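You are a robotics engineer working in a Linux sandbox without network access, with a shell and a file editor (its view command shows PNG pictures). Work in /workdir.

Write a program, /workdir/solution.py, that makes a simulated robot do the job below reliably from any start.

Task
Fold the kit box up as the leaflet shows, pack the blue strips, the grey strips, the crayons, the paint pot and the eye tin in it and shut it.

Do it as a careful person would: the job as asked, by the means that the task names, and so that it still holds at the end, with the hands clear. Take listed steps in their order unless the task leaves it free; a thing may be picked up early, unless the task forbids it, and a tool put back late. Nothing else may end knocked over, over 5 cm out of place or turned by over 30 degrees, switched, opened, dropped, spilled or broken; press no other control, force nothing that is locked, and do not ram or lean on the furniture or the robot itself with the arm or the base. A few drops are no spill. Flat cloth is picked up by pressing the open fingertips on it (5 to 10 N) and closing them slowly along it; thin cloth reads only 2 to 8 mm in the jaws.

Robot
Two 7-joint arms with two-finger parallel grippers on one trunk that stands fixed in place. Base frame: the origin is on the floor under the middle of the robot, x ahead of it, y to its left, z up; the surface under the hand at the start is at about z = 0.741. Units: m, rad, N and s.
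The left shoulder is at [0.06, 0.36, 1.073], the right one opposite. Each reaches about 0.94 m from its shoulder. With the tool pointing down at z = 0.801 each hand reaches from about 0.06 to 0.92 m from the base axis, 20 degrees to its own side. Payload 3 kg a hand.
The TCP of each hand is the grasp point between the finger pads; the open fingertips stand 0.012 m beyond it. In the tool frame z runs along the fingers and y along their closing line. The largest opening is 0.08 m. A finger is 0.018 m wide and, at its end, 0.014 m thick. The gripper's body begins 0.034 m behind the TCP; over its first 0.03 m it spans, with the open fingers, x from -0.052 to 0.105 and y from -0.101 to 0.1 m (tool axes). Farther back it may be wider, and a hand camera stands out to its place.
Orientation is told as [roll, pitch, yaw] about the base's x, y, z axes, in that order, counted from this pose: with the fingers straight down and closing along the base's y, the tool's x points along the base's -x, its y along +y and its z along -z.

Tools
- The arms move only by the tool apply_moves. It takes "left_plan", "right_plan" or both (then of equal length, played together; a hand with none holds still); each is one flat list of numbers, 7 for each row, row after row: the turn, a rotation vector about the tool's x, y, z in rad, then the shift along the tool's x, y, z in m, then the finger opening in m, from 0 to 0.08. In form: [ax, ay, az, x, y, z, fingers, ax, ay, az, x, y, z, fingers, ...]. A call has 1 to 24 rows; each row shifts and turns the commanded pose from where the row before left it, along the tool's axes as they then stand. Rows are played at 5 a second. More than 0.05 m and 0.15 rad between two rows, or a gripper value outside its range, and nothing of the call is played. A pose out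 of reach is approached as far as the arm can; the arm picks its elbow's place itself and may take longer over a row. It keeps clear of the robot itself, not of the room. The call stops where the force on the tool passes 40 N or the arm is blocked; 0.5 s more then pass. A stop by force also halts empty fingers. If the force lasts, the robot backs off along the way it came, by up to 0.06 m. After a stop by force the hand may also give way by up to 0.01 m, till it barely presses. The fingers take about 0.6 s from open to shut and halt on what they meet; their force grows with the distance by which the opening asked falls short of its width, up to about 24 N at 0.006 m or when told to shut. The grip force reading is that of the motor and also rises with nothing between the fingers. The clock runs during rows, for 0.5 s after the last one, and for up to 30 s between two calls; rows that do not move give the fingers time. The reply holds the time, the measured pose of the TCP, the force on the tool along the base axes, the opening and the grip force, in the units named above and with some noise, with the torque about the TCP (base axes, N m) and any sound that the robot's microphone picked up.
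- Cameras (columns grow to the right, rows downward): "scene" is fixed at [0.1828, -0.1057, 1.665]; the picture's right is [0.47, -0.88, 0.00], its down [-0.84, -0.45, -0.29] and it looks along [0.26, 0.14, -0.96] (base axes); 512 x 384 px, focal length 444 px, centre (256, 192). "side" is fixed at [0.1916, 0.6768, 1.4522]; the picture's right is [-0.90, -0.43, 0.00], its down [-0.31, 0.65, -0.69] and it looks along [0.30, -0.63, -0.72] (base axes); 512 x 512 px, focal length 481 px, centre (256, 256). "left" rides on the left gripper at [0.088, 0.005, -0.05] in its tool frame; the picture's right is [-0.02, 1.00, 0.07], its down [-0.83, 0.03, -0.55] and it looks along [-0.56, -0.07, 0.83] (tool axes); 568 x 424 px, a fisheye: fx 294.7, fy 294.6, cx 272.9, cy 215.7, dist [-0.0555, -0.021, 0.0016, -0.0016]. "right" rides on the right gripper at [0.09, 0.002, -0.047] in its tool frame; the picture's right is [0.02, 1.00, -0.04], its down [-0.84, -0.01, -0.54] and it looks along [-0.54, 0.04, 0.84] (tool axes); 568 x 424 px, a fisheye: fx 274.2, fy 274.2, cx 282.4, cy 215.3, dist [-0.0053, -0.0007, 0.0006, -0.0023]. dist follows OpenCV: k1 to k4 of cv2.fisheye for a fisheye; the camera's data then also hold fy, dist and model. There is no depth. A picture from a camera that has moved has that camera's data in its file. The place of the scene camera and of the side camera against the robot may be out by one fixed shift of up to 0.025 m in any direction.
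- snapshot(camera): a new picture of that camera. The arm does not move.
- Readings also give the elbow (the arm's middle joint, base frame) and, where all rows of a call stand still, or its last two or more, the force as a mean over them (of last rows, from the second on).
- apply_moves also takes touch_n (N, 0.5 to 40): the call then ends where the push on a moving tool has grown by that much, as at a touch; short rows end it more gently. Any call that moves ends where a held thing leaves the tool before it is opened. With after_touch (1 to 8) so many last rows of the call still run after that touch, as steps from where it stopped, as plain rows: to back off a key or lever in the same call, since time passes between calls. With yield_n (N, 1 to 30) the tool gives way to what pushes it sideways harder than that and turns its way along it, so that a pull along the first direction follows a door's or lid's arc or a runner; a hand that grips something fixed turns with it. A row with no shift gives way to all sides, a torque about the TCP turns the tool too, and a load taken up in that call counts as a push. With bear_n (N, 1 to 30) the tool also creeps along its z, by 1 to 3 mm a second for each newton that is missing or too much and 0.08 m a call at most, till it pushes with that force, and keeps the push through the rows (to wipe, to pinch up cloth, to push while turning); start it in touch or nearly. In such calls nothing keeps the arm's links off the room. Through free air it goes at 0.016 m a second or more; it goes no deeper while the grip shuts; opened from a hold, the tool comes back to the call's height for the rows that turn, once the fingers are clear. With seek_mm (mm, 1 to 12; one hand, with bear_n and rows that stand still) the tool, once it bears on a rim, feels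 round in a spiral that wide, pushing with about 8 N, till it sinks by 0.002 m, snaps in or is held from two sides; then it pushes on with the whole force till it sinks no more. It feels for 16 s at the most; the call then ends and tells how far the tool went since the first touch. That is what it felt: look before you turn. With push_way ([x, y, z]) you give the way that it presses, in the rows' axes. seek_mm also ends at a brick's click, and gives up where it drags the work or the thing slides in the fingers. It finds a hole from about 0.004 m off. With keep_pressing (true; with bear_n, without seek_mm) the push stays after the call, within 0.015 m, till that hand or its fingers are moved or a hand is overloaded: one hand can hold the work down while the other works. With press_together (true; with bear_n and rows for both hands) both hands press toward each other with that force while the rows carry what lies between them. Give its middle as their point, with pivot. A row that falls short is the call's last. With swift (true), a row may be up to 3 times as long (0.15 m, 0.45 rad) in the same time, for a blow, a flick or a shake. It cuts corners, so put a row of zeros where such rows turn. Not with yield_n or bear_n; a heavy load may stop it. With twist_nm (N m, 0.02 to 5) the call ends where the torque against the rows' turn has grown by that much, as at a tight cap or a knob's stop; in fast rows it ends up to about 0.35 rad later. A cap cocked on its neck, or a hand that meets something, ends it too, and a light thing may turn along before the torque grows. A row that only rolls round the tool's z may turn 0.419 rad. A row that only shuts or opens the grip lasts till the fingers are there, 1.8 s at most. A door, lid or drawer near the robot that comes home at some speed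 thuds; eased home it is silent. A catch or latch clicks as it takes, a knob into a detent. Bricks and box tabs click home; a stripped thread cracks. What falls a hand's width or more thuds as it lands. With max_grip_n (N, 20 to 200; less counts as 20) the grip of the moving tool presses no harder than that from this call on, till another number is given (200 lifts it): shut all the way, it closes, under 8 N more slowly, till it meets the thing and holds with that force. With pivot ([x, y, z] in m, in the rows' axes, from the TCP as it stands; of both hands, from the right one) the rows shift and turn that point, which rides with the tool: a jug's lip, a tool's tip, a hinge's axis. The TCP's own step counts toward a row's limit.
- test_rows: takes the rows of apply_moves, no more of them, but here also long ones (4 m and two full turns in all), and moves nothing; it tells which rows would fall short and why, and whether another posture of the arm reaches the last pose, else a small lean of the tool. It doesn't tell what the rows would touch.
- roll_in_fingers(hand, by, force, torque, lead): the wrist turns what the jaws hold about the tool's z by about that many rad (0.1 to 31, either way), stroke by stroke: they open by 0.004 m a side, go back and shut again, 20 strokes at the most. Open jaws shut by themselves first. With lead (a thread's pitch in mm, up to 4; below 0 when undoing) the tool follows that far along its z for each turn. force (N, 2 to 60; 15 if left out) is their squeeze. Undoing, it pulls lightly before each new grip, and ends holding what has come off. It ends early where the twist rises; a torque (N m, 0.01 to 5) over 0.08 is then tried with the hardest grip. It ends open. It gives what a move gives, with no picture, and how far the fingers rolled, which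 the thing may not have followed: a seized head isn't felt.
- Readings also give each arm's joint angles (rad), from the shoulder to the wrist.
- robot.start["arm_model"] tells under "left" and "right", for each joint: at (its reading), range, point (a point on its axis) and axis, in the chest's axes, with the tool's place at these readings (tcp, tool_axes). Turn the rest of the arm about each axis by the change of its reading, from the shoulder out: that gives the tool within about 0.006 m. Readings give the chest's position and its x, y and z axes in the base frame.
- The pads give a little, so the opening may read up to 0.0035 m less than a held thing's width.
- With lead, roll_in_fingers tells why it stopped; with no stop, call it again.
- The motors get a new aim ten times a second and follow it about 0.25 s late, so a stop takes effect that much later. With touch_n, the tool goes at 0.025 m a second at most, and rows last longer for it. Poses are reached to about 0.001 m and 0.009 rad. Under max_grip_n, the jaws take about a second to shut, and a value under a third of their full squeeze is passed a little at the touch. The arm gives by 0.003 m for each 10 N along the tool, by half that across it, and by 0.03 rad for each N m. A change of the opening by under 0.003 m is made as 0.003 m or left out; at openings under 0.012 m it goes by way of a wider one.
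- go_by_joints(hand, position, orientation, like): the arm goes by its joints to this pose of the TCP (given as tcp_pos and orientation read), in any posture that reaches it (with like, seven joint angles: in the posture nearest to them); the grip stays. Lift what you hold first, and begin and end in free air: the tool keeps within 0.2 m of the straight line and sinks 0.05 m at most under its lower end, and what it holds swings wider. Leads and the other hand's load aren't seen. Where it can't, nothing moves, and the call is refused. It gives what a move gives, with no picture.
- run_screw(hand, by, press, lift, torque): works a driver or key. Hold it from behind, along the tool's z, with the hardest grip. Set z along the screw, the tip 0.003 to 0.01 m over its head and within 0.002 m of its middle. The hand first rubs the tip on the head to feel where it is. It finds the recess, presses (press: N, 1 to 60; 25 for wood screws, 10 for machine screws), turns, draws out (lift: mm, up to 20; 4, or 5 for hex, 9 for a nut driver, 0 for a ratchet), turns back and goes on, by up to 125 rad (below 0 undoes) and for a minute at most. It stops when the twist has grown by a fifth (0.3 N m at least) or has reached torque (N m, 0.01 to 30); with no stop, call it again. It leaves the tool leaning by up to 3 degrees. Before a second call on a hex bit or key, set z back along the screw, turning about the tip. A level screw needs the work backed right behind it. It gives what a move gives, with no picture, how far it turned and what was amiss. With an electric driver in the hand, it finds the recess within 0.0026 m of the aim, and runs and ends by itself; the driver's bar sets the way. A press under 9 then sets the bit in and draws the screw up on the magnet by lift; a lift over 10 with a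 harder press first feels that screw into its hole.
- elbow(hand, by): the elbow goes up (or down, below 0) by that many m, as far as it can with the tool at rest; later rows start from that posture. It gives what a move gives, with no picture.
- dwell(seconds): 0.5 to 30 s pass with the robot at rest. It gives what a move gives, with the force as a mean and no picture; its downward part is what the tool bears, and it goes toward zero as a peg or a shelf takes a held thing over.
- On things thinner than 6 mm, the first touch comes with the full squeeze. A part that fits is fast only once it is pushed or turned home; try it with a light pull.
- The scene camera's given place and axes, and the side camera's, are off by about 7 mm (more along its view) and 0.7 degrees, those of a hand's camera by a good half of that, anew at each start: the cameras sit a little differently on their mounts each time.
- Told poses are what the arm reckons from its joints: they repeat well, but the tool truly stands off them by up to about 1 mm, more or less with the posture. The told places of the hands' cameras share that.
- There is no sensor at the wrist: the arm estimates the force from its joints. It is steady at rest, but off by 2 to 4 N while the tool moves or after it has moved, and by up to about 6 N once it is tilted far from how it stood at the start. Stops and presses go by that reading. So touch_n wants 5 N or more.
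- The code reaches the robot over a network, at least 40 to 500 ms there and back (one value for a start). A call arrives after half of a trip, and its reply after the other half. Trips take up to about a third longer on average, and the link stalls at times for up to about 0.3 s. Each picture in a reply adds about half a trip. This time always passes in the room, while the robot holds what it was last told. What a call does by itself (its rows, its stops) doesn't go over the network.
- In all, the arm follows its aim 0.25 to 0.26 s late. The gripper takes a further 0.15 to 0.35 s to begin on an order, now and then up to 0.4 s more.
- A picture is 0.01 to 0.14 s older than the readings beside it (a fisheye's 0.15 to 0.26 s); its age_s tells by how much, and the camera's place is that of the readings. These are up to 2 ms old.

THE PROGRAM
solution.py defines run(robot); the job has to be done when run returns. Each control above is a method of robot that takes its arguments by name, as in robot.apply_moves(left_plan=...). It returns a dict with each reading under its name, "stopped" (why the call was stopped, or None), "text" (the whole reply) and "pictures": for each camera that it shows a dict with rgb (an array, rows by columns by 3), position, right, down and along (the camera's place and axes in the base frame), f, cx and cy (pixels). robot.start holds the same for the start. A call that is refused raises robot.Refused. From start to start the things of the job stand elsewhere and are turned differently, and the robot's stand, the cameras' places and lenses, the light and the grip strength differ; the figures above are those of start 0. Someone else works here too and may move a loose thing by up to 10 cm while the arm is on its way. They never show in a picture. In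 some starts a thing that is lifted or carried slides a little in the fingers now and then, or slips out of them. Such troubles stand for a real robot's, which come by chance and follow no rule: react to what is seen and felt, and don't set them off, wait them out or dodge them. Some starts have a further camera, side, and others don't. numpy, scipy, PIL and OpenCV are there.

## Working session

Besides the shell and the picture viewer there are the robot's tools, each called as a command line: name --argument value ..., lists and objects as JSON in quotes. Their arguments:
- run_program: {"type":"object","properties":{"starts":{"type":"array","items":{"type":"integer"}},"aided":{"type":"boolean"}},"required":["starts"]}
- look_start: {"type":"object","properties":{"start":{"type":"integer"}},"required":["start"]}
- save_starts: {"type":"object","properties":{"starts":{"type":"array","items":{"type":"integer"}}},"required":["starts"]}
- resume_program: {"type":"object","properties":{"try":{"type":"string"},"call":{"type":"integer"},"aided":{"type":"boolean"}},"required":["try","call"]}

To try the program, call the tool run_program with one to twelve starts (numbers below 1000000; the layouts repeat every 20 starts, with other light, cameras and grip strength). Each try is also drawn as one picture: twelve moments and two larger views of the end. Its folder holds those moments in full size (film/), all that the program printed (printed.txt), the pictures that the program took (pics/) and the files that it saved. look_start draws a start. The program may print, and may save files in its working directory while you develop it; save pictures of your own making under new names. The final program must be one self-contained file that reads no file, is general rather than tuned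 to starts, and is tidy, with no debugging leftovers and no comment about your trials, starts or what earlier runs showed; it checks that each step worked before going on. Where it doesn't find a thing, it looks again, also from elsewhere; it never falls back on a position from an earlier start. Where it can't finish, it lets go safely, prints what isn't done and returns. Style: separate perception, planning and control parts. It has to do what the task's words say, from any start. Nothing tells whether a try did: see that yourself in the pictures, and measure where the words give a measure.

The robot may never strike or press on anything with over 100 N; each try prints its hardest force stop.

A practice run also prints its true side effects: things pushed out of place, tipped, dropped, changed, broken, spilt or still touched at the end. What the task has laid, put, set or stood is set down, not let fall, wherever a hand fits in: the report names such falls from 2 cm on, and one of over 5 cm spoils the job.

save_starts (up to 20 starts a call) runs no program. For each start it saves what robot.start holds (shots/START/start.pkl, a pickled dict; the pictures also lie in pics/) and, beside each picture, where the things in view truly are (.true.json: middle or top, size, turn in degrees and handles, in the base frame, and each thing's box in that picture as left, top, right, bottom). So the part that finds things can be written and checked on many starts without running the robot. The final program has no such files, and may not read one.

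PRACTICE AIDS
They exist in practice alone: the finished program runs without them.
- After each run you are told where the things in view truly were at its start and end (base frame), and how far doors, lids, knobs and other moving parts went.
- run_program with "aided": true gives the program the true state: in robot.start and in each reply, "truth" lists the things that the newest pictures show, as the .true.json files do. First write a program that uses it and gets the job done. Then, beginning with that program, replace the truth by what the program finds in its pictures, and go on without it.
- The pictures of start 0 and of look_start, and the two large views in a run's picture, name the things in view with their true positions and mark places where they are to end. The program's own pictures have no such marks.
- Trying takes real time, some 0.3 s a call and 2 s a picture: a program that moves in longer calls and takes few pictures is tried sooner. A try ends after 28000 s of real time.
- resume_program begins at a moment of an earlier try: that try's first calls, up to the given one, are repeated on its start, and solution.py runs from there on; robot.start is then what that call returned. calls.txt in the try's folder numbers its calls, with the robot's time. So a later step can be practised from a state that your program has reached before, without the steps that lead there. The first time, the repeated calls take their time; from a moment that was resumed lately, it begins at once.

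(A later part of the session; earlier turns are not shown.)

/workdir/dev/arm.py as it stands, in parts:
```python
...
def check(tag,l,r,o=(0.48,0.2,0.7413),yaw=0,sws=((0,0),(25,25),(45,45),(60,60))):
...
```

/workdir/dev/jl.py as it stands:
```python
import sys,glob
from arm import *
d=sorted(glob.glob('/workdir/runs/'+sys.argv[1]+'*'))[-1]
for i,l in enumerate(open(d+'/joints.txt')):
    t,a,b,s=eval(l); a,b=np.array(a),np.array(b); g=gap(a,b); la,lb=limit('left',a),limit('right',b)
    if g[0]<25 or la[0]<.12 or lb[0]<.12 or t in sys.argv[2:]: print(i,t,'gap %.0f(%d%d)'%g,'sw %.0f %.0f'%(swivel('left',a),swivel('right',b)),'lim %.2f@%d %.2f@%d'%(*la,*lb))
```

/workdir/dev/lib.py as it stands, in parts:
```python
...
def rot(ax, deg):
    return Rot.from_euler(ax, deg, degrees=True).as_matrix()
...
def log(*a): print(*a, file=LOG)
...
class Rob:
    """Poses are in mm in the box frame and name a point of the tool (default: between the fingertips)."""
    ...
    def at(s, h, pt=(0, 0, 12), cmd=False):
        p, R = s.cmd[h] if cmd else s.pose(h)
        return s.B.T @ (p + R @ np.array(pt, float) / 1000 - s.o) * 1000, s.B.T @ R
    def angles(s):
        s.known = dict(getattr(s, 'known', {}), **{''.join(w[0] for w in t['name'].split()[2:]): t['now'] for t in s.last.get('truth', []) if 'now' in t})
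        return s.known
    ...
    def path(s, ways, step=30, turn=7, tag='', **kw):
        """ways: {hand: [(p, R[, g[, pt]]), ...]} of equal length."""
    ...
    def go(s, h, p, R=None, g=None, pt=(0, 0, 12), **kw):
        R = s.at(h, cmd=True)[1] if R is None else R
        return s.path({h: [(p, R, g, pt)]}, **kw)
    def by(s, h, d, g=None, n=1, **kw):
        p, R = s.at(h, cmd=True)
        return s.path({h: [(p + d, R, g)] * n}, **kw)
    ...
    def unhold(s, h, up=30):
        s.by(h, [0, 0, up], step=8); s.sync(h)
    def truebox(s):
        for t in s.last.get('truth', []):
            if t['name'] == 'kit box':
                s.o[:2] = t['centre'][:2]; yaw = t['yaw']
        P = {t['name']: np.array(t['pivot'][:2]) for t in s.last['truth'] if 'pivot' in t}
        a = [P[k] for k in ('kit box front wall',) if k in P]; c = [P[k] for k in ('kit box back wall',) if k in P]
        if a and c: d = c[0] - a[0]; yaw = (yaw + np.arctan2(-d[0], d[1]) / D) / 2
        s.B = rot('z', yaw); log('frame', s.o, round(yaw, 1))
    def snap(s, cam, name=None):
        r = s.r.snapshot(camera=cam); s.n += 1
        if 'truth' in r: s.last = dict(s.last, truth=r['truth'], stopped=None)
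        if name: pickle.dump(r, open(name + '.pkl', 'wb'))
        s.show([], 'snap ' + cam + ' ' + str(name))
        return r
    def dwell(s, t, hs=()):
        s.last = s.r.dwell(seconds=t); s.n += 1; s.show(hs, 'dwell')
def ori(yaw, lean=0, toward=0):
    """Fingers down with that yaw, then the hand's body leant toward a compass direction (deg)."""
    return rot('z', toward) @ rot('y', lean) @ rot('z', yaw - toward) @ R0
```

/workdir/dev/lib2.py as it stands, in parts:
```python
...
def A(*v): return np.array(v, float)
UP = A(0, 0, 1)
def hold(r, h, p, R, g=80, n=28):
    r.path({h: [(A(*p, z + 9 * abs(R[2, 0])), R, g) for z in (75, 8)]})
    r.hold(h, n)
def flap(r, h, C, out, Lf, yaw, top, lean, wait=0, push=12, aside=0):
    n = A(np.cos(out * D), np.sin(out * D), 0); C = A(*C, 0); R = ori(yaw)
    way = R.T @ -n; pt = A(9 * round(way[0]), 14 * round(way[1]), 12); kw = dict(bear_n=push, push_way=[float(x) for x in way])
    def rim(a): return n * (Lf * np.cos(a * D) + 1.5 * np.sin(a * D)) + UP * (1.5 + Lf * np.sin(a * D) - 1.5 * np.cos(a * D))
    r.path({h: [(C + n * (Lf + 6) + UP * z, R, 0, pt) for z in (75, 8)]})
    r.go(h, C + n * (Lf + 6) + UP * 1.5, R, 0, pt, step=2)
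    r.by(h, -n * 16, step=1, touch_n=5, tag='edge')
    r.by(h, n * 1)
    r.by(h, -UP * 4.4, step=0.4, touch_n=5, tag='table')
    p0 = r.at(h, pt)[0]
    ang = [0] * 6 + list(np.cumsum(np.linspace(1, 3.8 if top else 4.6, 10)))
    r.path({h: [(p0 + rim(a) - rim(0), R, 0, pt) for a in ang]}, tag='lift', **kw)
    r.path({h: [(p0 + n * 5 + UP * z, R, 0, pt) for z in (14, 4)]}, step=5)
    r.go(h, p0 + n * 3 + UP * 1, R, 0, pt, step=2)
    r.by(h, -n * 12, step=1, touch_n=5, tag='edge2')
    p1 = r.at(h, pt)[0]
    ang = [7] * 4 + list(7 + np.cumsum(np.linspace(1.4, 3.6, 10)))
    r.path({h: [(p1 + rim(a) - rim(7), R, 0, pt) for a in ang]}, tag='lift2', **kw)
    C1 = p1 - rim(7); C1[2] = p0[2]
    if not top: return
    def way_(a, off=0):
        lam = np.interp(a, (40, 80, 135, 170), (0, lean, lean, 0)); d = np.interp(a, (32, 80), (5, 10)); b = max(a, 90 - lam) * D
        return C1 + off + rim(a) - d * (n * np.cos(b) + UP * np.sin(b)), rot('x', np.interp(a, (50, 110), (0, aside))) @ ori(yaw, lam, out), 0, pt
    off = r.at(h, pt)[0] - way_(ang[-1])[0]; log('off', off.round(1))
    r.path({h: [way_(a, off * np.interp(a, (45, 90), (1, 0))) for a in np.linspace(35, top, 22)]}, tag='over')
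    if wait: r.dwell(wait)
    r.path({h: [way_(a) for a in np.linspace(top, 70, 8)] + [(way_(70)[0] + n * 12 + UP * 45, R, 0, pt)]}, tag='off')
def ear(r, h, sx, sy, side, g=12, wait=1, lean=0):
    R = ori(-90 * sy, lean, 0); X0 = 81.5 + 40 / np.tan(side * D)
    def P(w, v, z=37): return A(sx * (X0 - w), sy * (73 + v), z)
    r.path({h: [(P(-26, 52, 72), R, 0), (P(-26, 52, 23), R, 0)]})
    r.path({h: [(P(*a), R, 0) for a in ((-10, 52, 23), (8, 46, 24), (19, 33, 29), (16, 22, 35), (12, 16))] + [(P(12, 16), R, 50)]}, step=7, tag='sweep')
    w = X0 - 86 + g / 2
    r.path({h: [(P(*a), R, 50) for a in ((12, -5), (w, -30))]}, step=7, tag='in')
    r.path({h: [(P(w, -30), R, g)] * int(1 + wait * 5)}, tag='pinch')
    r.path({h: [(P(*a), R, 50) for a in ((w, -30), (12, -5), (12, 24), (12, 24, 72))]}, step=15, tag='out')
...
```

resume_program --try "035_start0" --call 110 --aided true

```text
start 0: the program ran to its end; ended at 450 s after 57 calls; force stops 1, the hardest at 41 N; side effects: kit box lid is still touched; picture: runs/036_start0/film.png
truly, at the start (base frame, m): kit box middle [0.48, 0.16, 0.742], turned 0.0 degrees; blue strips middle [0.534, -0.163, 0.757], turned 83.0 degrees; kit box inside top [0.48, 0.162, 0.744], turned 0.0 degrees; grey strips middle [0.601, -0.14, 0.757], turned 68.0 degrees; crayons middle [0.418, -0.084, 0.757], turned 76.0 degrees; paint pot middle [0.501, -0.069, 0.766], turned 143.0 degrees; eye tin middle [0.451, -0.168, 0.759], turned 137.0 degrees; packing board middle [0.502, -0.129, 0.745], turned -106.0 degrees; kit box front wall middle [0.48, 0.06, 0.742], turned to -0.0 degrees (shut 90.0, open 0.0); kit box wall top middle [0.479, 0.033, 0.742], turned to -0.0 degrees (shut 90.0, open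 0.0); kit box right side middle [0.585, 0.16, 0.742], turned to 0.0 degrees (shut 90.0, open 0.0); kit box right front ear middle [0.585, 0.057, 0.742], turned to -0.0 degrees (shut 90.0, open 0.0); kit box inner wall middle [0.479, 0.007, 0.742], turned to 0.0 degrees (shut 90.0, open 0.0); kit box left side middle [0.375, 0.161, 0.742], turned to 0.0 degrees (shut 90.0, open 0.0); kit box back wall middle [0.481, 0.261, 0.742], turned to -0.0 degrees (shut 90.0, open 0.0); kit box left front ear middle [0.375, 0.058, 0.742], turned to -0.0 degrees (shut 90.0, open 0.0)
truly, at the end (base frame, m): kit box middle [0.471, 0.133, 0.742], turned 3.0 degrees; blue strips middle [0.534, -0.163, 0.757], turned 83.0 degrees; grey strips middle [0.601, -0.14, 0.757], turned 68.0 degrees; crayons middle [0.418, -0.084, 0.757], turned 76.0 degrees; eye tin middle [0.451, -0.168, 0.759], turned 137.0 degrees; kit box back wall middle [0.466, 0.234, 0.742], turned to -0.1 degrees (shut 90.0, open 0.0); kit box lid middle [0.461, 0.328, 0.742], turned to 0.1 degrees (shut 90.0, open 0.0); kit box left lid wing middle [0.384, 0.328, 0.76], turned to 90.2 degrees (shut 90.0, open 0.0); kit box left back ear middle [0.412, 0.203, 0.766], turned to 91.5 degrees (shut 90.0, open 0.0); kit box lid flap middle [0.457, 0.419, 0.742], turned to 0.6 degrees (shut 90.0, open 0.0); kit box right back ear middle [0.523, 0.207, 0.766], turned to 94.9 degrees (shut 90.0, open 0.0); kit box right lid wing middle [0.538, 0.335, 0.76], turned to 90.8 degrees (shut 90.0, open 0.0); kit box left side middle [0.389, 0.129, 0.766], turned to 89.2 degrees (shut 90.0, open 0.0); kit box right side middle [0.553, 0.138, 0.766], turned to 89.2 degrees (shut 90.0, open 0.0); kit box inner wall middle [0.475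, 0.064, 0.767], turned to 92.8 degrees (shut 90.0, open 0.0); box leaflet middle [0.786, 0.21, 0.873], turned -90.0 degrees
truly, parts that move: kit box front wall turns from 90 (shut) to 0 (open) degrees: -0 at the start, -0 to 90.5 on the way, 89.4 at the end; kit box wall top turns from 90 (shut) to 0 (open) degrees: -0 at the start, -0 to 89.7 on the way, 86.4 at the end; kit box right side turns from 90 (shut) to 0 (open) degrees: 0 at the start, 0 to 89.2 on the way, 89.2 at the end; kit box right front ear turns from 90 (shut) to 0 (open) degrees: -0 at the start, -0 to 90 on the way, 89.6 at the end; kit box inner wall turns from 90 (shut) to 0 (open) degrees: 0 at the start, 0 to 109.1 on the way, 92.8 at the end; kit box left side turns from 90 (shut) to 0 (open) degrees: 0 at the start, 0 to 89.2 on the way, 89.2 at the end; kit box back wall turns from 90 (shut) to 0 (open) degrees: -0 at the start, -0.1 to -0 on the way, -0.1 at the end; kit box left front ear turns from 90 (shut) to 0 (open) degrees: -0 at the start, -0 to -0 on the way, -0 at the end
```

```bash
cd /workdir; ./lastlog
```

```text
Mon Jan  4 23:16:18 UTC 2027
/workdir/runs/036_start0
#111  | l [ -8.4 110.6  31.2] F[ 1.4  1.2 -0.9] g80.0 ERR[-0.7  0.2 -1.6] 0.2 | fw=89 iw=91 lbe=92 rbe=95 rfe=90 rs=89 wt=88 | box[0. 1. 1.] y1 t0
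#112  | l [ -8.3 110.4  91.7] F[ 1.6  0.3 -1.8] g80.0 | ls=89 | box[0. 0. 1.] y1 t0
#113  | r [ 40.1 -73.1  29.6] F[-2.8 -0.4  1.6] g9.7 | 
#114 slide | r [  40.  -148.5   29.8] F[-1.3 -2.3  2. ] g9.7 |  | box[ -0. -75.   1.] y1 t0
#115  | r [  40.1 -148.6   29.8] F[-1.3 -2.3  1.9] g29.6 | 
#116  | r [  40.7 -148.4   90.3] F[-1.8 -1.9  3.3] g29.6 | 
#117 snap side None | 
frame [0.462  0.131  0.7413] 0.9
#118  | l [ 44.8 257.9  90.6] F[ 0.3 -1.1 -1.1] g0.0 | r [-19.7  -0.2  89.3] F[-1.9 -2.2  1.9] g0.0 |  | box[0. 0. 1.] y1 t0
#119  | l [ 45.2 255.4  11.9] F[0.4 0.8 0.2] g0.0 | 
#120  | l [ 44.9 255.7   6.1] F[0.7 0.8 1.2] g0.0 |  | STOP row 11 (left hand): touch
#121  | l [ 45.  255.7   5.6] F[-5.9  1.4 28.7] g0.0 | 
#122  | r [-135.7  186.3    8.7] F[-0.9  0.4  1.9] g0.0 | 
#123  | r [-135.9  185.4    1.6] F[-1.   0.5  1.6] g0.0 | 
#124 edge | r [-129.8  184.9    2. ] F[-3.1 -0.3  2.1] g0.0 |  | STOP row 10 (right hand): touch
#125  | r [-130.5  185.6    1.8] F[-1.4  0.9  0.7] g0.0 | 
#126 table | r [-130.9  185.3    0.6] F[-0.8  0.9  1.3] g0.0 |  | STOP row 11 (right hand): touch
#127 lift | r [-123.7  184.2   12.3] F[-12.3  -5.2  -1.9] g0.0 | llw=16 | box[ 6. -0.  2.] y2 t1
#128  | r [-130.1  186.2    8.1] F[ 0.2 -1.6  2.5] g0.0 ERR[5.9 0.9 3.5] 0.6 | lf=2 llw=0 | box[ 6. -0.  1.] y2 t0
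#129  | r [-133.5  185.6    1.7] F[-2.3 -0.4  1.8] g0.0 | 
#130 edge2 | r [-125.9  185.4    2.1] F[-2.1  0.2  1.3] g0.0 |  | STOP row 12 (right hand): touch
#131 lift2 | r [-121.9  184.6   15.1] F[-11.8  -6.   -0.2] g0.0 | llw=20 | box[ 8. -1.  2.] y2 t0
off [-1.  -0.8 -1.5]
#132 over | r [-53.8 186.7  17.1] F[-2.5  1.7  5.1] g0.0 ERR[6.3 0.9 5.2] 1.1 | llw=157 | box[ 8. -0.  1.] y2 t0
#133 dwell | 
#134 off | r [-104.7  186.1   77.6] F[-2.6  0.5  0.7] g0.0 ERR[6.4 0.7 3. ] 1.2 | llw=90
#135  | l [ 44.7 255.8  23.6] F[ 0.4  1.  -1.8] g0.0 ERR[ -0.3   0.1 -12. ] 0.1 |  | box[ 6. -1.  1.] y2 t0
#136  | l [130.2 242.1  90.4] F[ 1.4 -0.3 -0.5] g0.0 ERR[0.2 2.1 0.4] 0.4 | r [-60.8 149.5  89.2] F[-2.2 -1.   2.7] g0.0 | 
frame [0.468  0.13   0.7413] 2.0
#137  | r [-20.8 149.9  10. ] F[-2.1 -0.4  1.9] g0.0 |  | box[0. 0. 1.] y2 t0
#138  | r [-21.3 149.8   6.3] F[-2.1 -0.3  2.2] g0.0 |  | box[0. 1. 1.] y2 t0 | STOP row 11 (right hand): touch
#139  | r [-20.2 150.9   5.7] F[-7.9 -8.2 29.9] g0.0 |  | box[1. 2. 1.] y2 t0
#140  | l [135.4 232.7   8. ] F[ 1.3  0.3 -1.3] g0.0 | 
#141  | l [135.9 232.2   0.9] F[2.3 0.3 2.4] g0.0 | 
#142 edge | l [129.9 233.1   1.5] F[4.  1.  0.7] g0.0 |  | STOP row 10 (left hand): touch
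#143  | l [130.7 232.    1.7] F[2.  0.  0.8] g0.0 | 
#144 table | l [131.  232.2  -0.1] F[-1.3 -0.8  0.1] g0.0 |  | STOP row 7 (left hand): touch
#145 lift | l [124.  234.8  14.9] F[ 9.8  2.7 -1.7] g0.0 | rlw=24 | box[2. 3. 1.] y3 t0
#146  | l [132.5 229.2   4.6] F[ 0.7  0.3 -1.3] g0.0 ERR[-3.5 -3.   0.7] 0.4 | rlw=6
#147  | l [134.2 232.5   1.4] F[1.8 1.  0.6] g0.0 | 
#148 edge2 | l [128.4 233.1   1.3] F[ 3.6 -0.6  1.9] g0.0 |  | STOP row 9 (left hand): touch
#149 lift2 | l [120.9 234.3  17.5] F[10.   3.3 -0.9] g0.0 | rlw=32 | box[3. 4. 1.] y3 t0
off [-2.5  1.1  1.6]
#150 over | l [ 61.1 232.1  12.7] F[ 5.2 -2.6  1.4] g0.0 ERR[-1.7 -1.1  1.5] 0.3 | rlw=158
#151 dwell | 
#152 off | l [110.5 231.8  74.1] F[ 0.7  0.2 -1.1] g0.0 ERR[-3.2 -1.4  0.1] 0.2 | rlw=91
frame [0.471  0.134  0.7413] 3.0
#153  | l [  0.8 320.    8.1] F[ 0.   0.6 -1.2] g0.0 |  | box[0. 0. 1.] y3 t0
#154  | l [  0.7 320.8   2.1] F[1.2 1.7 0.2] g0.0 | 
#155 edge | l [  0.2 314.5   2.4] F[ 1.7  2.1 -0.4] g0.0 |  | STOP row 10 (left hand): touch
#156  | l [  0.7 314.3   1.6] F[ 0.4  1.2 -0.6] g0.0 | 
#157 table | l [  0.6 315.1  -0.1] F[0.4 0.2 1.6] g0.0 |  | STOP row 8 (left hand): touch
#158 lift | l [  0.4 298.7  15.6] F[ 1.5 -0.2 -1.4] g0.0 | 
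#159  | l [  0.4 320.7   4.5] F[ 1.5  0.7 -1.2] g0.0 | 
#160  | l [  0.8 317.6   1.2] F[ 0.4  0.2 -0.3] g0.0 | 
#161 edge2 | l [  0.4 314.4   1.7] F[ 1.4  1.  -0.4] g0.0 |  | STOP row 8 (left hand): touch
#162 lift2 | l [  0.7 291.6  16.8] F[-0.3 -0.3 -0.6] g0.0 |  | box[-0. -1.  1.] y3 t0
off [  0.3 -17.8   1.3]
#163 over | l [  1.3 248.1   6.1] F[0.8 0.8 0.4] g0.0 | 
#164 dwell | 
#165 off | l [  0.3 299.9  73.1] F[0.5 0.5 0. ] g0.0 | 
#166 snap side None | 
#167 snap left None | 
```

```bash
cd /workdir; cat > dev/e6.py <<'E'
def run(robot):
    r = Rob(robot, (0.471, 0.134, 0.7413), 3.0, 157)
    h = 'left'; n = A(0, 1, 0); Lf = 38.5
    def rim(a): return n * (Lf * np.cos(a * D) + 1.5 * np.sin(a * D)) + UP * (1.5 + Lf * np.sin(a * D) - 1.5 * np.cos(a * D))
    R = ori(-90); way = R.T @ -n; pt = A(9 * round(way[0]), 14 * round(way[1]), 12)
    p0 = r.at(h, pt)[0]; log(p0)
    for top in (0, 4, 8, 12, 16, 20):
        ang = [0] * 6 + list(np.linspace(0, top, 1 + top // 2))
        r.path({h: [(p0 + rim(a) - rim(0), R, 0, pt) for a in ang]}, tag='lift', bear_n=12, push_way=[float(x) for x in way])
        a = r.angles()['lf']; log('   ', top, a, (r.at(h, pt)[0] - A(0, 267, 0) - rim(a)).round(1))
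        r.path({h: [(p0 + n * 5 + UP * z, R, 0, pt) for z in (8, 4)]}, step=5)
        r.go(h, p0 + n * 3 + UP * 1, R, 0, pt, step=2)
        r.by(h, -n * 12, step=1, touch_n=5, tag='edge ')
        r.by(h, n * 1)
        r.by(h, -UP * 4.4, step=0.4, touch_n=5, tag='table')
        p0 = r.at(h, pt)[0]; log(p0)
E
./mk e6
```

```text
(no output)
```

resume_program --try "036_start0" --call 157 --aided true

```text
start 0: the program ran to its end; ended at 472 s after 36 calls; force stops 0; side effects: kit box lid is still touched; picture: runs/037_start0/film.png
truly, at the start (base frame, m): kit box middle [0.48, 0.16, 0.742], turned 0.0 degrees; blue strips middle [0.534, -0.163, 0.757], turned 83.0 degrees; kit box inside top [0.48, 0.162, 0.744], turned 0.0 degrees; grey strips middle [0.601, -0.14, 0.757], turned 68.0 degrees; crayons middle [0.418, -0.084, 0.757], turned 76.0 degrees; paint pot middle [0.501, -0.069, 0.766], turned 143.0 degrees; eye tin middle [0.451, -0.168, 0.759], turned 137.0 degrees; packing board middle [0.502, -0.129, 0.745], turned -106.0 degrees; kit box front wall middle [0.48, 0.06, 0.742], turned to -0.0 degrees (shut 90.0, open 0.0); kit box wall top middle [0.479, 0.033, 0.742], turned to -0.0 degrees (shut 90.0, open 0.0); kit box right side middle [0.585, 0.16, 0.742], turned to 0.0 degrees (shut 90.0, open 0.0); kit box right front ear middle [0.585, 0.057, 0.742], turned to -0.0 degrees (shut 90.0, open 0.0); kit box inner wall middle [0.479, 0.007, 0.742], turned to 0.0 degrees (shut 90.0, open 0.0); kit box left side middle [0.375, 0.161, 0.742], turned to 0.0 degrees (shut 90.0, open 0.0); kit box back wall middle [0.481, 0.261, 0.742], turned to -0.0 degrees (shut 90.0, open 0.0); kit box left front ear middle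 [0.375, 0.058, 0.742], turned to -0.0 degrees (shut 90.0, open 0.0)
truly, at the end (base frame, m): kit box middle [0.471, 0.133, 0.742], turned 3.0 degrees; kit box inside top [0.471, 0.135, 0.744], turned 3.0 degrees; grey strips middle [0.601, -0.14, 0.757], turned 68.0 degrees; crayons middle [0.418, -0.084, 0.757], turned 76.0 degrees; kit box lid flap middle [0.457, 0.419, 0.743], turned to 1.1 degrees (shut 90.0, open 0.0); kit box back wall middle [0.466, 0.233, 0.742], turned to -0.1 degrees (shut 90.0, open 0.0); kit box lid middle [0.461, 0.328, 0.742], turned to 0.1 degrees (shut 90.0, open 0.0); kit box left lid wing middle [0.384, 0.328, 0.76], turned to 90.2 degrees (shut 90.0, open 0.0); kit box left back ear middle [0.412, 0.203, 0.766], turned to 91.5 degrees (shut 90.0, open 0.0); kit box right back ear middle [0.523, 0.207, 0.766], turned to 94.9 degrees (shut 90.0, open 0.0); kit box right lid wing middle [0.538, 0.335, 0.76], turned to 90.8 degrees (shut 90.0, open 0.0); kit box left side middle [0.389, 0.129, 0.766], turned to 89.2 degrees (shut 90.0, open 0.0); kit box right side middle [0.553, 0.137, 0.766], turned to 89.2 degrees (shut 90.0, open 0.0); kit box inner wall middle [0.474, 0.064, 0.767], turned to 92.8 degrees (shut 90.0, open 0.0); kit box wall top middle [0.474, 0.06, 0.79], turned to 86.3 degrees (shut 90.0, open 0.0); box leaflet middle [0.786, 0.21, 0.873], turned -90.0 degrees
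truly, parts that move: kit box front wall turns from 90 (shut) to 0 (open) degrees: -0 at the start, -0 to 89.5 on the way, 89.4 at the end; kit box wall top turns from 90 (shut) to 0 (open) degrees: -0 at the start, -0 to 87.9 on the way, 86.3 at the end; kit box right side turns from 90 (shut) to 0 (open) degrees: 0 at the start, 0 to 89.2 on the way, 89.2 at the end; kit box right front ear turns from 90 (shut) to 0 (open) degrees: -0 at the start, -0 to 89.6 on the way, 89.6 at the end; kit box inner wall turns from 90 (shut) to 0 (open) degrees: 0 at the start, 0 to 92.8 on the way, 92.8 at the end; kit box left side turns from 90 (shut) to 0 (open) degrees: 0 at the start, 0 to 89.2 on the way, 89.2 at the end; kit box back wall turns from 90 (shut) to 0 (open) degrees: -0 at the start, -0.1 to -0 on the way, -0.1 at the end; kit box left front ear turns from 90 (shut) to 0 (open) degrees: -0 at the start, -0 to -0 on the way, -0 at the end
```

```bash
cd /workdir; ./ll
```

```text
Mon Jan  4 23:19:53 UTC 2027
/workdir/runs/037_start0
[  0.81292771 306.33300087  -0.13560991]
#158 lift | l [  0.7 314.5   0. ] F[ 1.6 11.2 -0.9] g0.0 | iw=93 lbe=92 llw=90 ls=89 rbe=95 rlw=91 rs=89 | box[0. 0. 1.] y3 t0
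    0 0.9 [ 0.8  0.  -0.6]
#159  | l [  0.4 314.    3.3] F[ 0.9  1.4 -0.9] g0.0 ERR[-0.4 -6.3 -0.6] 0.5 | 
[  1.11685938 306.37425065   0.000024  ]
#164 lift | l [  1.6 314.2   1.6] F[ 1.4 12.4 -0.6] g0.0 | lf=3
    4 3.1 [ 1.6 -0.3 -0.6]
#165  | l [  0.6 315.4   5. ] F[ 1.6  0.  -1.1] g0.0 ERR[-0.5 -4.9  1. ] 0.6 | lf=1
[  1.3529753  306.67948691  -0.03668252]
#170 lift | l [  1.4 313.8   4.3] F[ 0.8 11.9  0.5] g0.0 | lf=6 | box[-0. -1.  1.] y3 t0
    8 5.5 [ 1.4 -0.7  0.5]
#171  | l [  1.4 315.7   4.9] F[1.2 0.4 0.3] g0.0 ERR[ 0.  -5.   0.9] 0.6 | lf=1
[  1.32728278 306.11620963   0.0360959 ]
#176 lift | l [  1.1 308.3   7.4] F[ 0.9  0.8 -1.2] g0.0 | 
    12 0.9 [ 1.2 -6.2  6.8]
[  1.50480871 306.10897096  -0.24479581]
#182 lift | l [  1.5 302.2  10. ] F[-0.3  1.7 -1.5] g0.0 | 
    16 1.0 [  1.6 -12.3   9.3]
[  1.1589362  306.04553003  -0.28197601]
#188 lift | l [  1.2 293.8  12.9] F[1.2 2.1 0. ] g0.0 | 
    20 1.0 [  1.2 -20.8  12.2]
[  1.58481013 305.77292286  -0.21795199]
```

```bash
cd /workdir; cat > dev/e6.py <<'E'
def run(robot):
    r = Rob(robot, (0.471, 0.134, 0.7413), 3.0, 157)
    h = 'left'; n = A(0, 1, 0); Lf = 38.5
    def rim(a): return n * (Lf * np.cos(a * D) + 1.5 * np.sin(a * D)) + UP * (1.5 + Lf * np.sin(a * D) - 1.5 * np.cos(a * D))
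    for yaw, push, ang in ((-90, 12, [2, 4, 6] + [6] * 14), (-90, 20, [2, 4, 6, 8, 10]), (-90, 12, [4, 12]), (0, 12, [2, 4, 6] + [6] * 14), (0, 12, [2, 4, 6, 8, 10, 12]), (0, 12, [2, 4, 6, 8, 10, 12] + [12] * 12), (0, 6, [2, 4, 6, 8, 10, 12]), (0, 12, [4, 12, 22, 32])):
        R = ori(yaw); way = R.T @ -n; pt = A(9 * round(way[0]), 14 * round(way[1]), 12)
        r.path({h: [((0, 314, z), R, 0, pt) for z in (12, 4)]}, step=5)
        r.go(h, (0, 310, 1), R, 0, pt, step=2)
        r.by(h, -n * 12, step=1, touch_n=5, tag='edge ')
        r.by(h, n * 1)
        r.by(h, -UP * 4.4, step=0.4, touch_n=5, tag='table')
        p0 = r.at(h, pt)[0]; log(p0.round(1), r.angles()['lf'])
        r.path({h: [(p0 + rim(a) - rim(0), R, 0, pt) for a in [0] * 6 + ang]}, tag='lift', bear_n=push, push_way=[float(x) for x in way])
        a = r.angles()['lf']; log('   ', yaw, push, ang[-1], len(ang), a, (r.at(h, pt)[0] - A(0, 267, 0) - rim(a)).round(1))
E
./mk e6
```

```text
(no output)
```

resume_program --try "036_start0" --call 157 --aided true

```text
start 0: the program ran to its end; ended at 507 s after 48 calls; force stops 0; side effects: kit box lid is still touched; kit box flap is still touched; picture: runs/038_start0/film.png
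truly, at the start (base frame, m): kit box middle [0.48, 0.16, 0.742], turned 0.0 degrees; blue strips middle [0.534, -0.163, 0.757], turned 83.0 degrees; kit box inside top [0.48, 0.162, 0.744], turned 0.0 degrees; grey strips middle [0.601, -0.14, 0.757], turned 68.0 degrees; crayons middle [0.418, -0.084, 0.757], turned 76.0 degrees; paint pot middle [0.501, -0.069, 0.766], turned 143.0 degrees; eye tin middle [0.451, -0.168, 0.759], turned 137.0 degrees; packing board middle [0.502, -0.129, 0.745], turned -106.0 degrees; kit box front wall middle [0.48, 0.06, 0.742], turned to -0.0 degrees (shut 90.0, open 0.0); kit box wall top middle [0.479, 0.033, 0.742], turned to -0.0 degrees (shut 90.0, open 0.0); kit box right side middle [0.585, 0.16, 0.742], turned to 0.0 degrees (shut 90.0, open 0.0); kit box right front ear middle [0.585, 0.057, 0.742], turned to -0.0 degrees (shut 90.0, open 0.0); kit box inner wall middle [0.479, 0.007, 0.742], turned to 0.0 degrees (shut 90.0, open 0.0); kit box left side middle [0.375, 0.161, 0.742], turned to 0.0 degrees (shut 90.0, open 0.0); kit box back wall middle [0.481, 0.261, 0.742], turned to -0.0 degrees (shut 90.0, open 0.0); kit box left front ear middle [0.375, 0.058, 0.742], turned to -0.0 degrees (shut 90.0, open 0.0)
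truly, at the end (base frame, m): kit box middle [0.472, 0.133, 0.742], turned 3.0 degrees; blue strips middle [0.534, -0.163, 0.757], turned 83.0 degrees; grey strips middle [0.601, -0.14, 0.757], turned 68.0 degrees; crayons middle [0.418, -0.084, 0.757], turned 76.0 degrees; eye tin middle [0.451, -0.168, 0.759], turned 137.0 degrees; kit box lid flap middle [0.457, 0.415, 0.752], turned to 31.4 degrees (shut 90.0, open 0.0); kit box back wall middle [0.467, 0.233, 0.742], turned to -0.1 degrees (shut 90.0, open 0.0); kit box lid middle [0.462, 0.328, 0.742], turned to 0.1 degrees (shut 90.0, open 0.0); kit box left lid wing middle [0.385, 0.327, 0.76], turned to 90.2 degrees (shut 90.0, open 0.0); kit box left back ear middle [0.413, 0.202, 0.766], turned to 91.5 degrees (shut 90.0, open 0.0); kit box right back ear middle [0.523, 0.206, 0.766], turned to 94.9 degrees (shut 90.0, open 0.0); kit box right lid wing middle [0.538, 0.334, 0.76], turned to 90.7 degrees (shut 90.0, open 0.0); kit box left side middle [0.39, 0.128, 0.766], turned to 89.2 degrees (shut 90.0, open 0.0); kit box right side middle [0.553, 0.137, 0.766], turned to 89.2 degrees (shut 90.0, open 0.0); kit box inner wall middle [0.475, 0.063, 0.767], turned to 92.8 degrees (shut 90.0, open 0.0); box leaflet middle [0.786, 0.21, 0.873], turned -90.0 degrees
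truly, parts that move: kit box front wall turns from 90 (shut) to 0 (open) degrees: -0 at the start, -0 to -0 on the way, -0 at the end; kit box wall top turns from 90 (shut) to 0 (open) degrees: -0 at the start, -0 to -0 on the way, -0 at the end; kit box right side turns from 90 (shut) to 0 (open) degrees: 0 at the start, 0 to 89.2 on the way, 89.2 at the end; kit box right front ear turns from 90 (shut) to 0 (open) degrees: -0 at the start, -0 to -0 on the way, -0 at the end; kit box inner wall turns from 90 (shut) to 0 (open) degrees: 0 at the start, 0 to 92.8 on the way, 92.8 at the end; kit box left side turns from 90 (shut) to 0 (open) degrees: 0 at the start, 0 to 89.2 on the way, 89.2 at the end; kit box back wall turns from 90 (shut) to 0 (open) degrees: -0 at the start, -0.1 to -0 on the way, -0.1 at the end; kit box left front ear turns from 90 (shut) to 0 (open) degrees: -0 at the start, -0 to -0 on the way, -0 at the end
```

```bash
cd /workdir; ./ll
```

```text
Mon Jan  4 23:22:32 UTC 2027
/workdir/runs/038_start0
#158  | l [ -0.4 323.2   4.1] F[1.8 0.1 0. ] g0.0 | iw=93 lbe=92 llw=90 ls=89 rbe=95 rlw=91 rs=89 | box[0. 0. 1.] y3 t0
[ -0.  306.7  -0.2] 1.1
#163 lift | l [  0.2 314.2   3. ] F[ 0.2 11.7 -1.5] g0.0 | lf=4
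    -90 12 6 17 4.4 [ 0.2 -0.3 -0. ]
#164  | l [ -0.1 316.4   4.2] F[-0.2  0.8  1. ] g0.0 ERR[-0.1 -6.6  0.2] 0.5 | lf=1
[ -0.5 306.5  -0. ] 1.0
#169 lift | l [ -0.1 304.3   6.1] F[ 0.5  0.2 -0.9] g0.0 |  | box[-0. -2.  1.] y3 t0
    -90 20 10 5 0.9 [ -0.1 -10.2   5.5]
[ -0.1 304.7  -0.2] 0.7
#175 lift | l [ -0.1 306.9   7.9] F[0.  2.1 0.1] g0.0 | 
    -90 12 12 2 0.8 [-0.2 -7.7  7.3]
[ -0.1 303.9  -0.2] -0.0
#181 lift | l [  0.  316.8   3.3] F[ 2.  11.8 -1.1] g0.0 | lf=5
    0 12 6 17 4.9 [ 0.  -2.7 -0. ]
#182  | l [ -0.4 323.5   5. ] F[ 1.5 -0.3  0.4] g0.0 ERR[-0.4 -4.5  1. ] 0.6 | lf=0
[  0.2 304.1   0.1] 0.6
#187 lift | l [  0.4 314.6   7.3] F[ 3.1 11.1 -1.5] g0.0 | lf=12
    0 12 12 6 11.5 [ 0.4 -4.4 -0.5]
#188  | l [  0.4 323.3   4.2] F[ 1.4 -0.1 -0.8] g0.0 ERR[ 0.4 -4.7  0.2] 0.4 | lf=0
[ -0.5 304.5  -0.1] 0.0
#193 lift | l [ -0.6 315.8   7.5] F[ 4.2 12.  -0.9] g0.0 | lf=11
    0 12 12 18 10.9 [-0.6 -3.3  0. ]
#194  | l [  0.4 322.9   4. ] F[0.  0.1 0.8] g0.0 ERR[ 0.4 -5.1  0. ] 0.5 | lf=-0
[ -0.2 303.8   0.1] -0.0
#199 lift | l [ -0.3 316.7   7.3] F[ 2.3  5.4 -2.4] g0.0 | lf=10 | box[ 1. -2.  1.] y3 t0
    0 6 12 6 10.3 [-0.2 -2.4  0.3]
#200  | l [ -0.1 326.6   3.6] F[ 0.5  0.4 -0.6] g0.0 | lf=-0
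[ -0.2 304.6   0.1] 0.2
#205 lift | l [  0.2 311.8  20.3] F[-0.8  8.2 -0.8] g0.0 | lf=31
    0 12 32 4 31.4 [ 0.2 -2.8 -0.1]
```

```bash
cd /workdir
python3 - <<'E'
s=open('dev/lib2.py').read()
a=s.index('def flap('); b=s.index('def ear(')
s=s[:a]+'''def flap(r, h, C, out, Lf, yaw, top, lean, wait=0, push=12, aside=0, turn=0):
    n = A(np.cos(out * D), np.sin(out * D), 0); C = A(*C, 0); R = ori(yaw)
    way = R.T @ -n; pt = A(0, 14 * round(way[1]), 12); kw = dict(bear_n=push, push_way=[float(x) for x in way])
    def rim(a): return n * (Lf * np.cos(a * D) + 1.5 * np.sin(a * D)) + UP * (1.5 + Lf * np.sin(a * D) - 1.5 * np.cos(a * D))
    r.path({h: [(C + n * (Lf + 6) + UP * z, R, 0, pt) for z in (75, 8)]})
    r.go(h, C + n * (Lf + 6) + UP * 1.5, R, 0, pt, step=2)
    r.by(h, -n * 16, step=1, touch_n=5, tag='edge ')
    r.by(h, n * 1)
    r.by(h, -UP * 4.4, step=0.4, touch_n=5, tag='table')
    p0 = r.at(h, pt)[0]
    ang = [0] * 6 + [2, 6, 12, 19, 26, 33]
    r.path({h: [(p0 + rim(a) - rim(0), R, 0, pt) for a in ang]}, tag='lift', **kw)
    r.path({h: [(p0 + n * 8 + UP * z, R, 0, pt) for z in (18, 4)]}, step=5)
    r.go(h, p0 + n * 3 + UP * 1, R, 0, pt, step=2)
    r.by(h, -n * 14, step=1, touch_n=5, tag='edge2')
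    p1 = r.at(h, pt)[0]
    ang = [10] * 4 + [12, 16, 21, 26, 31, 36]
    r.path({h: [(p1 + rim(a) - rim(10), R, 0, pt) for a in ang]}, tag='lift2', **kw)
    C1 = p1 - rim(10); C1[2] = p0[2]
    def way_(a, off=0):
        lam = np.interp(a, (40, 80, 135, 170), (0, lean, lean, 0)); d = np.interp(a, (32, 80), (6, 10)); b = max(a, 90 - lam) * D
        y = yaw + np.interp(a, (55, 95), (0, turn)); w = ori(y).T @ -n
        return C1 + off + rim(a) - d * (n * np.cos(b) + UP * np.sin(b)), rot('x', np.interp(a, (50, 110), (0, aside))) @ ori(y, lam, out), 0, w * (9 * abs(w[0]) + 14 * abs(w[1])) + UP * 12
    off = r.at(h, pt)[0] - way_(ang[-1])[0]; log('off', off.round(1))
    r.path({h: [way_(a, off * np.interp(a, (45, 90), (1, 0))) for a in np.linspace(40, 100, 10)]}, tag='up')
    r.path({h: [way_(a) for a in np.linspace(105, top, 12)]}, tag='over')
    if wait: r.dwell(wait)
    r.path({h: [way_(a) for a in np.linspace(top, 95, 6)] + [(way_(95)[0] + n * 18 + UP * z, ori(yaw + turn), 0, way_(95)[3]) for z in (0, 45)]}, tag='off')
'''+s[b:]
open('dev/lib2.py','w').write(s)
E
cat > dev/e6.py <<'E'
def run(robot):
    r = Rob(robot, (0.462, 0.131, 0.7413), 0.9, 118)
    L, Rr = H
    hold(r, L, (30, 256), ori(-90, 22, 90), g=60, n=30)
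    flap(r, Rr, (-76.5, 186), 180, 39, 90, 160, 22, wait=3, aside=12)
    r.unhold(L)
    r.path({L: [((130, 240, 90), ori(-90), 0)], Rr: [((-60, 150, 90), ori(90, 20, -90), 0)]})
    r.truebox()
    hold(r, Rr, (-10, 150), ori(90, 20, -90), g=60, n=30)
    flap(r, L, (76.5, 233), 0, 39, -90, 160, 22, wait=3)
    r.truebox()
    flap(r, L, (0, 267), 90, 38.5, 0, 175, 22, wait=20, turn=-90)
    r.snap('side'); r.snap('left')
    r.unhold(Rr); r.by(Rr, [0, 0, 70]); r.truebox()
    r.path({Rr: [((0, -73, 90), ori(180), 40), ((0, -73, 20), ori(180), 40), ((0, -73, 20), ori(180), 7)]})
    r.snap('side')
E
./mk e6
```

```text
(no output)
```

resume_program --try "036_start0" --call 118 --aided true

```text
start 0: the program ran to its end; ended at 461 s after 56 calls; force stops 0; side effects: kit box front is still touched; kit box inner is still touched; picture: runs/039_start0/film.png
truly, at the start (base frame, m): kit box middle [0.48, 0.16, 0.742], turned 0.0 degrees; blue strips middle [0.534, -0.163, 0.757], turned 83.0 degrees; kit box inside top [0.48, 0.162, 0.744], turned 0.0 degrees; grey strips middle [0.601, -0.14, 0.757], turned 68.0 degrees; crayons middle [0.418, -0.084, 0.757], turned 76.0 degrees; paint pot middle [0.501, -0.069, 0.766], turned 143.0 degrees; eye tin middle [0.451, -0.168, 0.759], turned 137.0 degrees; packing board middle [0.502, -0.129, 0.745], turned -106.0 degrees; kit box front wall middle [0.48, 0.06, 0.742], turned to -0.0 degrees (shut 90.0, open 0.0); kit box wall top middle [0.479, 0.033, 0.742], turned to -0.0 degrees (shut 90.0, open 0.0); kit box right side middle [0.585, 0.16, 0.742], turned to 0.0 degrees (shut 90.0, open 0.0); kit box right front ear middle [0.585, 0.057, 0.742], turned to -0.0 degrees (shut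 90.0, open 0.0); kit box inner wall middle [0.479, 0.007, 0.742], turned to 0.0 degrees (shut 90.0, open 0.0); kit box left side middle [0.375, 0.161, 0.742], turned to 0.0 degrees (shut 90.0, open 0.0); kit box back wall middle [0.481, 0.261, 0.742], turned to -0.0 degrees (shut 90.0, open 0.0); kit box left front ear middle [0.375, 0.058, 0.742], turned to -0.0 degrees (shut 90.0, open 0.0)
truly, at the end (base frame, m): kit box middle [0.465, 0.131, 0.742], turned 2.0 degrees; blue strips middle [0.534, -0.163, 0.757], turned 83.0 degrees; kit box inside top [0.465, 0.132, 0.744], turned 2.0 degrees; grey strips middle [0.601, -0.14, 0.757], turned 68.0 degrees; crayons middle [0.418, -0.084, 0.757], turned 76.0 degrees; paint pot middle [0.501, -0.069, 0.766], turned 143.0 degrees; eye tin middle [0.451, -0.168, 0.759], turned 137.0 degrees; kit box inner wall middle [0.468, 0.06, 0.767], turned to 94.3 degrees (shut 90.0, open 0.0); kit box front wall middle [0.468, 0.054, 0.766], turned to 89.5 degrees (shut 90.0, open 0.0); kit box wall top middle [0.468, 0.057, 0.79], turned to 86.2 degrees (shut 90.0, open 0.0); kit box right front ear middle [0.52, 0.059, 0.766], turned to 89.6 degrees (shut 90.0, open 0.0); kit box lid flap middle [0.456, 0.393, 0.761], turned to 103.6 degrees (shut 90.0, open 0.0); kit box right side middle [0.547, 0.134, 0.766], turned to 89.2 degrees (shut 90.0, open 0.0); kit box left side middle [0.384, 0.128, 0.766], turned to 89.2 degrees (shut 90.0, open 0.0); kit box lid middle [0.459, 0.326, 0.742], turned to 0.0 degrees (shut 90.0, open 0.0); kit box right lid wing middle [0.535, 0.331, 0.76], turned to 91.3 degrees (shut 90.0, open 0.0)
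truly, parts that move: kit box front wall turns from 90 (shut) to 0 (open) degrees: -0 at the start, -0 to 89.5 on the way, 89.5 at the end; kit box wall top turns from 90 (shut) to 0 (open) degrees: -0 at the start, -0 to 87.9 on the way, 86.2 at the end; kit box right side turns from 90 (shut) to 0 (open) degrees: 0 at the start, 0 to 89.2 on the way, 89.2 at the end; kit box right front ear turns from 90 (shut) to 0 (open) degrees: -0 at the start, -0 to 89.6 on the way, 89.6 at the end; kit box inner wall turns from 90 (shut) to 0 (open) degrees: 0 at the start, 0 to 94.3 on the way, 94.3 at the end; kit box left side turns from 90 (shut) to 0 (open) degrees: 0 at the start, 0 to 89.2 on the way, 89.2 at the end; kit box back wall turns from 90 (shut) to 0 (open) degrees: -0 at the start, -0.3 to -0 on the way, -0 at the end; kit box left front ear turns from 90 (shut) to 0 (open) degrees: -0 at the start, -0 to -0 on the way, -0 at the end
```

```bash
cd /workdir; ./ll; cd dev; python3 jl.py 039
```

```text
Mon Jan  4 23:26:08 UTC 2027
/workdir/runs/039_start0
#119  | l [ 29.8 256.3  11.8] F[0.2 0.6 0.3] g60.1 | fw=89 iw=93 lbe=92 ls=89 rfe=90 rs=89 wt=86 | box[0. 0. 1.] y1 t0
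#122  | r [-137.4  185.7    9. ] F[-1.1  0.2  0.6] g0.0 ERR[-1.9 -0.3  1. ] 0.4 | rbe=95
#127 lift | r [-122.7  185.8   20.2] F[-9.3 -2.9  0.5] g0.0 | llw=28 | box[ 4. -0.  2.] y1 t1
#128  | r [-133.3  186.4    6.2] F[-1.5 -1.2  0.6] g0.0 ERR[5.5 0.4 1.7] 0.4 | llw=8 | box[ 4. -0.  1.] y1 t0
#130 edge2 | r [-127.6  185.6    1.5] F[-2.6 -1.2  1. ] g0.0 |  | box[ 3. -0.  1.] y1 t0 | STOP row 10 (right hand): touch
#131 lift2 | r [-121.2  185.7   15.7] F[-11.3  -3.9  -1. ] g0.0 | llw=30
off [ 0.1  0.2 -1.8]
#132 up | r [-82.2 187.7  27.5] F[-4.3  1.8  0.2] g0.0 ERR[2.1 1.3 1.8] 0.4 | llw=102 | box[ 4. -1.  1.] y1 t0
#133 over | r [-58.4 186.5  15.8] F[-5.6 -1.8  5.1] g0.0 ERR[3.6 0.6 4. ] 0.4 | llw=157
#134 dwell | 
#135 off | r [-101.6  186.1   78.4] F[-1.7 -0.1  1.1] g0.0 ERR[4.3 0.6 2.4] 0.6 | llw=91
#136  | l [ 30.  255.9  25.1] F[ 1.   1.3 -0.7] g60.1 ERR[ -0.6  -0.5 -10.3] 0.1 |  | box[ 2. -0.  1.] y1 t0
#137  | l [130.5 240.3  89.6] F[ 0.2  0.5 -0.3] g0.0 | r [-60.9 151.8  89.7] F[-2.5 -3.2  2. ] g0.0 ERR[-0.9  1.8 -0.3] 0.3 | 
frame [0.464  0.131  0.7413] 1.0
#138  | r [-10.  149.2  10.8] F[-2.2 -0.7  2.2] g60.1 |  | box[0. 0. 1.] y1 t0
#140  | r [ -9.3 151.    5.9] F[-8.  -8.9 30.2] g59.7 |  | box[1. 1. 1.] y1 t0
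#146 lift | l [121.9 234.1  21. ] F[ 7.3  2.6 -1.7] g0.0 | rlw=31 | box[2. 2. 1.] y2 t0
#147  | l [135.  231.    4.1] F[1.8 0.6 0.1] g0.0 ERR[-2.8 -1.4  0.1] 0.4 | rlw=10
#149 edge2 | l [127.3 233.    1.2] F[ 3.  -0.1  0.5] g0.0 |  | STOP row 10 (left hand): touch
#150 lift2 | l [119.  233.1  17.5] F[ 7.1  0.9 -1.4] g0.0 | rlw=38 | box[3. 2. 1.] y2 t0
off [-2.   0.1  0.6]
#151 up | l [ 83.2 232.6  26.6] F[4.9 1.7 3.3] g0.0 ERR[-0.8 -0.3  1.5] 0.3 | rlw=100
#152 over | l [ 60.4 232.4  12.4] F[ 5.2 -0.7  2.3] g0.0 ERR[-1.4 -0.6  1.1] 0.4 | rlw=158
#153 dwell | 
#154 off | l [104.9 233.2  74.6] F[ 0.6  0.2 -0.4] g0.0 | rlw=91
frame [0.467  0.133  0.7413] 2.0
#155  | l [ -0.5 326.2   8.7] F[ 1.3 -0.3 -1. ] g0.0 |  | box[0. 0. 1.] y2 t0
#160 lift | l [ -0.4 311.5  20.8] F[ 2.3  8.  -0.2] g0.0 | lf=34 | box[-1.  0.  1.] y2 t0
#161  | l [ -1.3 324.4   4.4] F[0.3 0.5 0. ] g0.0 ERR[-0.1 -3.3  0.1] 0.3 | lf=12
#163 edge2 | l [ -1.3 318.1   1.2] F[3.2 3.  0.1] g0.0 |  | STOP row 9 (left hand): touch
#164 lift2 | l [ -1.5 309.9  17.3] F[2.1 7.7 0.9] g0.0 | lf=39
off [-0.2 -2.1  0.4]
#165 up | l [ -1.8 268.7  27.5] F[0.1 3.5 0.5] g0.0 ERR[-0.6 -2.1  0.7] 0.3 | lf=104
#166 over | l [ -1.2 246.2   6.8] F[1.6 2.1 3.8] g0.0 | lf=172
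#167 dwell |  | box[0. 0. 1.] y2 t0
#168 off | l [ -1.4 291.3  74.9] F[ 0.7  1.8 -1.4] g0.0 | lf=104
#171  | r [-10.2 148.3  20.3] F[-2.8 -0.9  2.3] g60.1 ERR[ -0.5  -0.9 -15.6] 0.2 |  | box[-2. -2.  1.] y2 t0
#172  | r [-10.6 147.2  89.2] F[-4.8 -1.7  1.6] g60.1 ERR[-0.3 -1.1 -1.1] 0.2 | 
frame [0.465  0.131  0.7413] 2.0
#173  | r [  0.4 -73.5  19.9] F[-0.4  0.   1.2] g9.7 | iw=94 | box[0. 0. 1.] y2 t0
```

```bash
cd /workdir/dev
cat > /tmp/c1.py <<'E'
import sys; sys.path.insert(0,'/workdir/dev')
from arm import *
sws=((0,20),(20,20),(45,30),(60,45))
for o in ((0.46,0.2,0.7413),(0.42,0.25,0.7413),(0.42,0.1,0.7413)):
    print(o)
    Rh=((0,-73,22),ori(180),9)
    check('wait',((0,300,115),ori(-90,65,90),60),((0,-85,22),ori(180,30,-90),9),o,sws=sws)
    check('under',((0,208,115),ori(-90,65,90),60),Rh,o,sws=sws)
    check('up',((0,127,158),ori(-90,55,90),60),Rh,o,sws=sws)
    check('push',((0,80,55),ori(-90,38,90),60),Rh,o,sws=sws)
    Rh=((0,-76,52),ori(90,30,-90),60)
    check('shut',((0,36,55),ori(-90,15,90),60),Rh,o,sws=sws)
    check('press',((0,-10,55),ori(-90,20,90),60),Rh,o,sws=sws)
E
python3 /tmp/c1.py
```

```text
(0.46, 0.2, 0.7413)
wait: hands 317 | (0, 20) gap 322(04) | (20, 20) gap 322(04) | (45, 30) gap 405(04) | (60, 45) gap 436(06)
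under: hands 176 | (0, 20) gap 318(04) | (20, 20) gap 318(04) | (45, 30) gap 320(66) | (60, 45) gap 320(66)
up: hands 99 | (0, 20) gap 223(65) | (20, 20) gap 223(65) | (45, 30) gap 223(65) | (60, 45) gap 223(65)
push: hands 46 | (0, 20) gap 102(46) | (20, 20) gap 98(46) | (45, 30) gap 148(45) | (60, 45) gap 150(66)
shut: hands 60 | (0, 20) gap 30(44) | (20, 20) gap 88(44) | (45, 30) gap 130(66) | (60, 45) gap 130(66)
press: hands 20 | (0, 20) gap 13(44) | (20, 20) gap 34(44) | (45, 30) gap 96(66) | (60, 45) gap 96(66)
(0.42, 0.25, 0.7413)
wait: hands 317 | (0, 20) gap 260(04) | (20, 20) gap 260(04) | (45, 30) gap 377(05) | (60, 45) gap 377(05)
under: hands 176 | (0, 20) gap 264(04) | (20, 20) gap 264(04) | (45, 30) gap 277(04) | (60, 45) gap 291(04)
up: hands 99 | (0, 20) gap 223(65) l-0.70@1 | (20, 20) gap 223(65) | (45, 30) gap 223(65) | (60, 45) gap 223(65)
push: hands 46 | (0, 20) gap 105(46) | (20, 20) gap 98(46) | (45, 30) gap 140(45) | (60, 45) gap 150(66)
shut: hands 60 | (0, 20) gap 60(44) | (20, 20) gap 98(44) l0.23@4 | (45, 30) gap 130(66) | (60, 45) gap 130(66)
press: hands 20 | (0, 20) gap 47(44) | (20, 20) gap 44(44) l0.22@4 | (45, 30) gap 96(66) | (60, 45) gap 96(66)
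(0.42, 0.1, 0.7413)
wait: hands 317 | (0, 20) unreach | (20, 20) unreach | (45, 30) gap 474(06) | (60, 45) gap 474(06)
under: hands 176 | (0, 20) gap 320(66) | (20, 20) gap 320(66) | (45, 30) gap 320(66) | (60, 45) gap 320(66)
up: hands 99 | (0, 20) gap 223(65) l-0.28@1 | (20, 20) gap 223(65) | (45, 30) gap 223(65) l0.21@4 | (60, 45) gap 223(65) l0.21@4
push: hands 46 | (0, 20) gap 102(46) | (20, 20) gap 100(46) | (45, 30) gap 150(66) | (60, 45) gap 150(66)
shut: hands 60 | (0, 20) unreach | (20, 20) unreach | (45, 30) gap 130(66) | (60, 45) gap 130(66)
press: hands 20 | (0, 20) unreach | (20, 20) unreach | (45, 30) gap 96(66) | (60, 45) gap 96(66)
```

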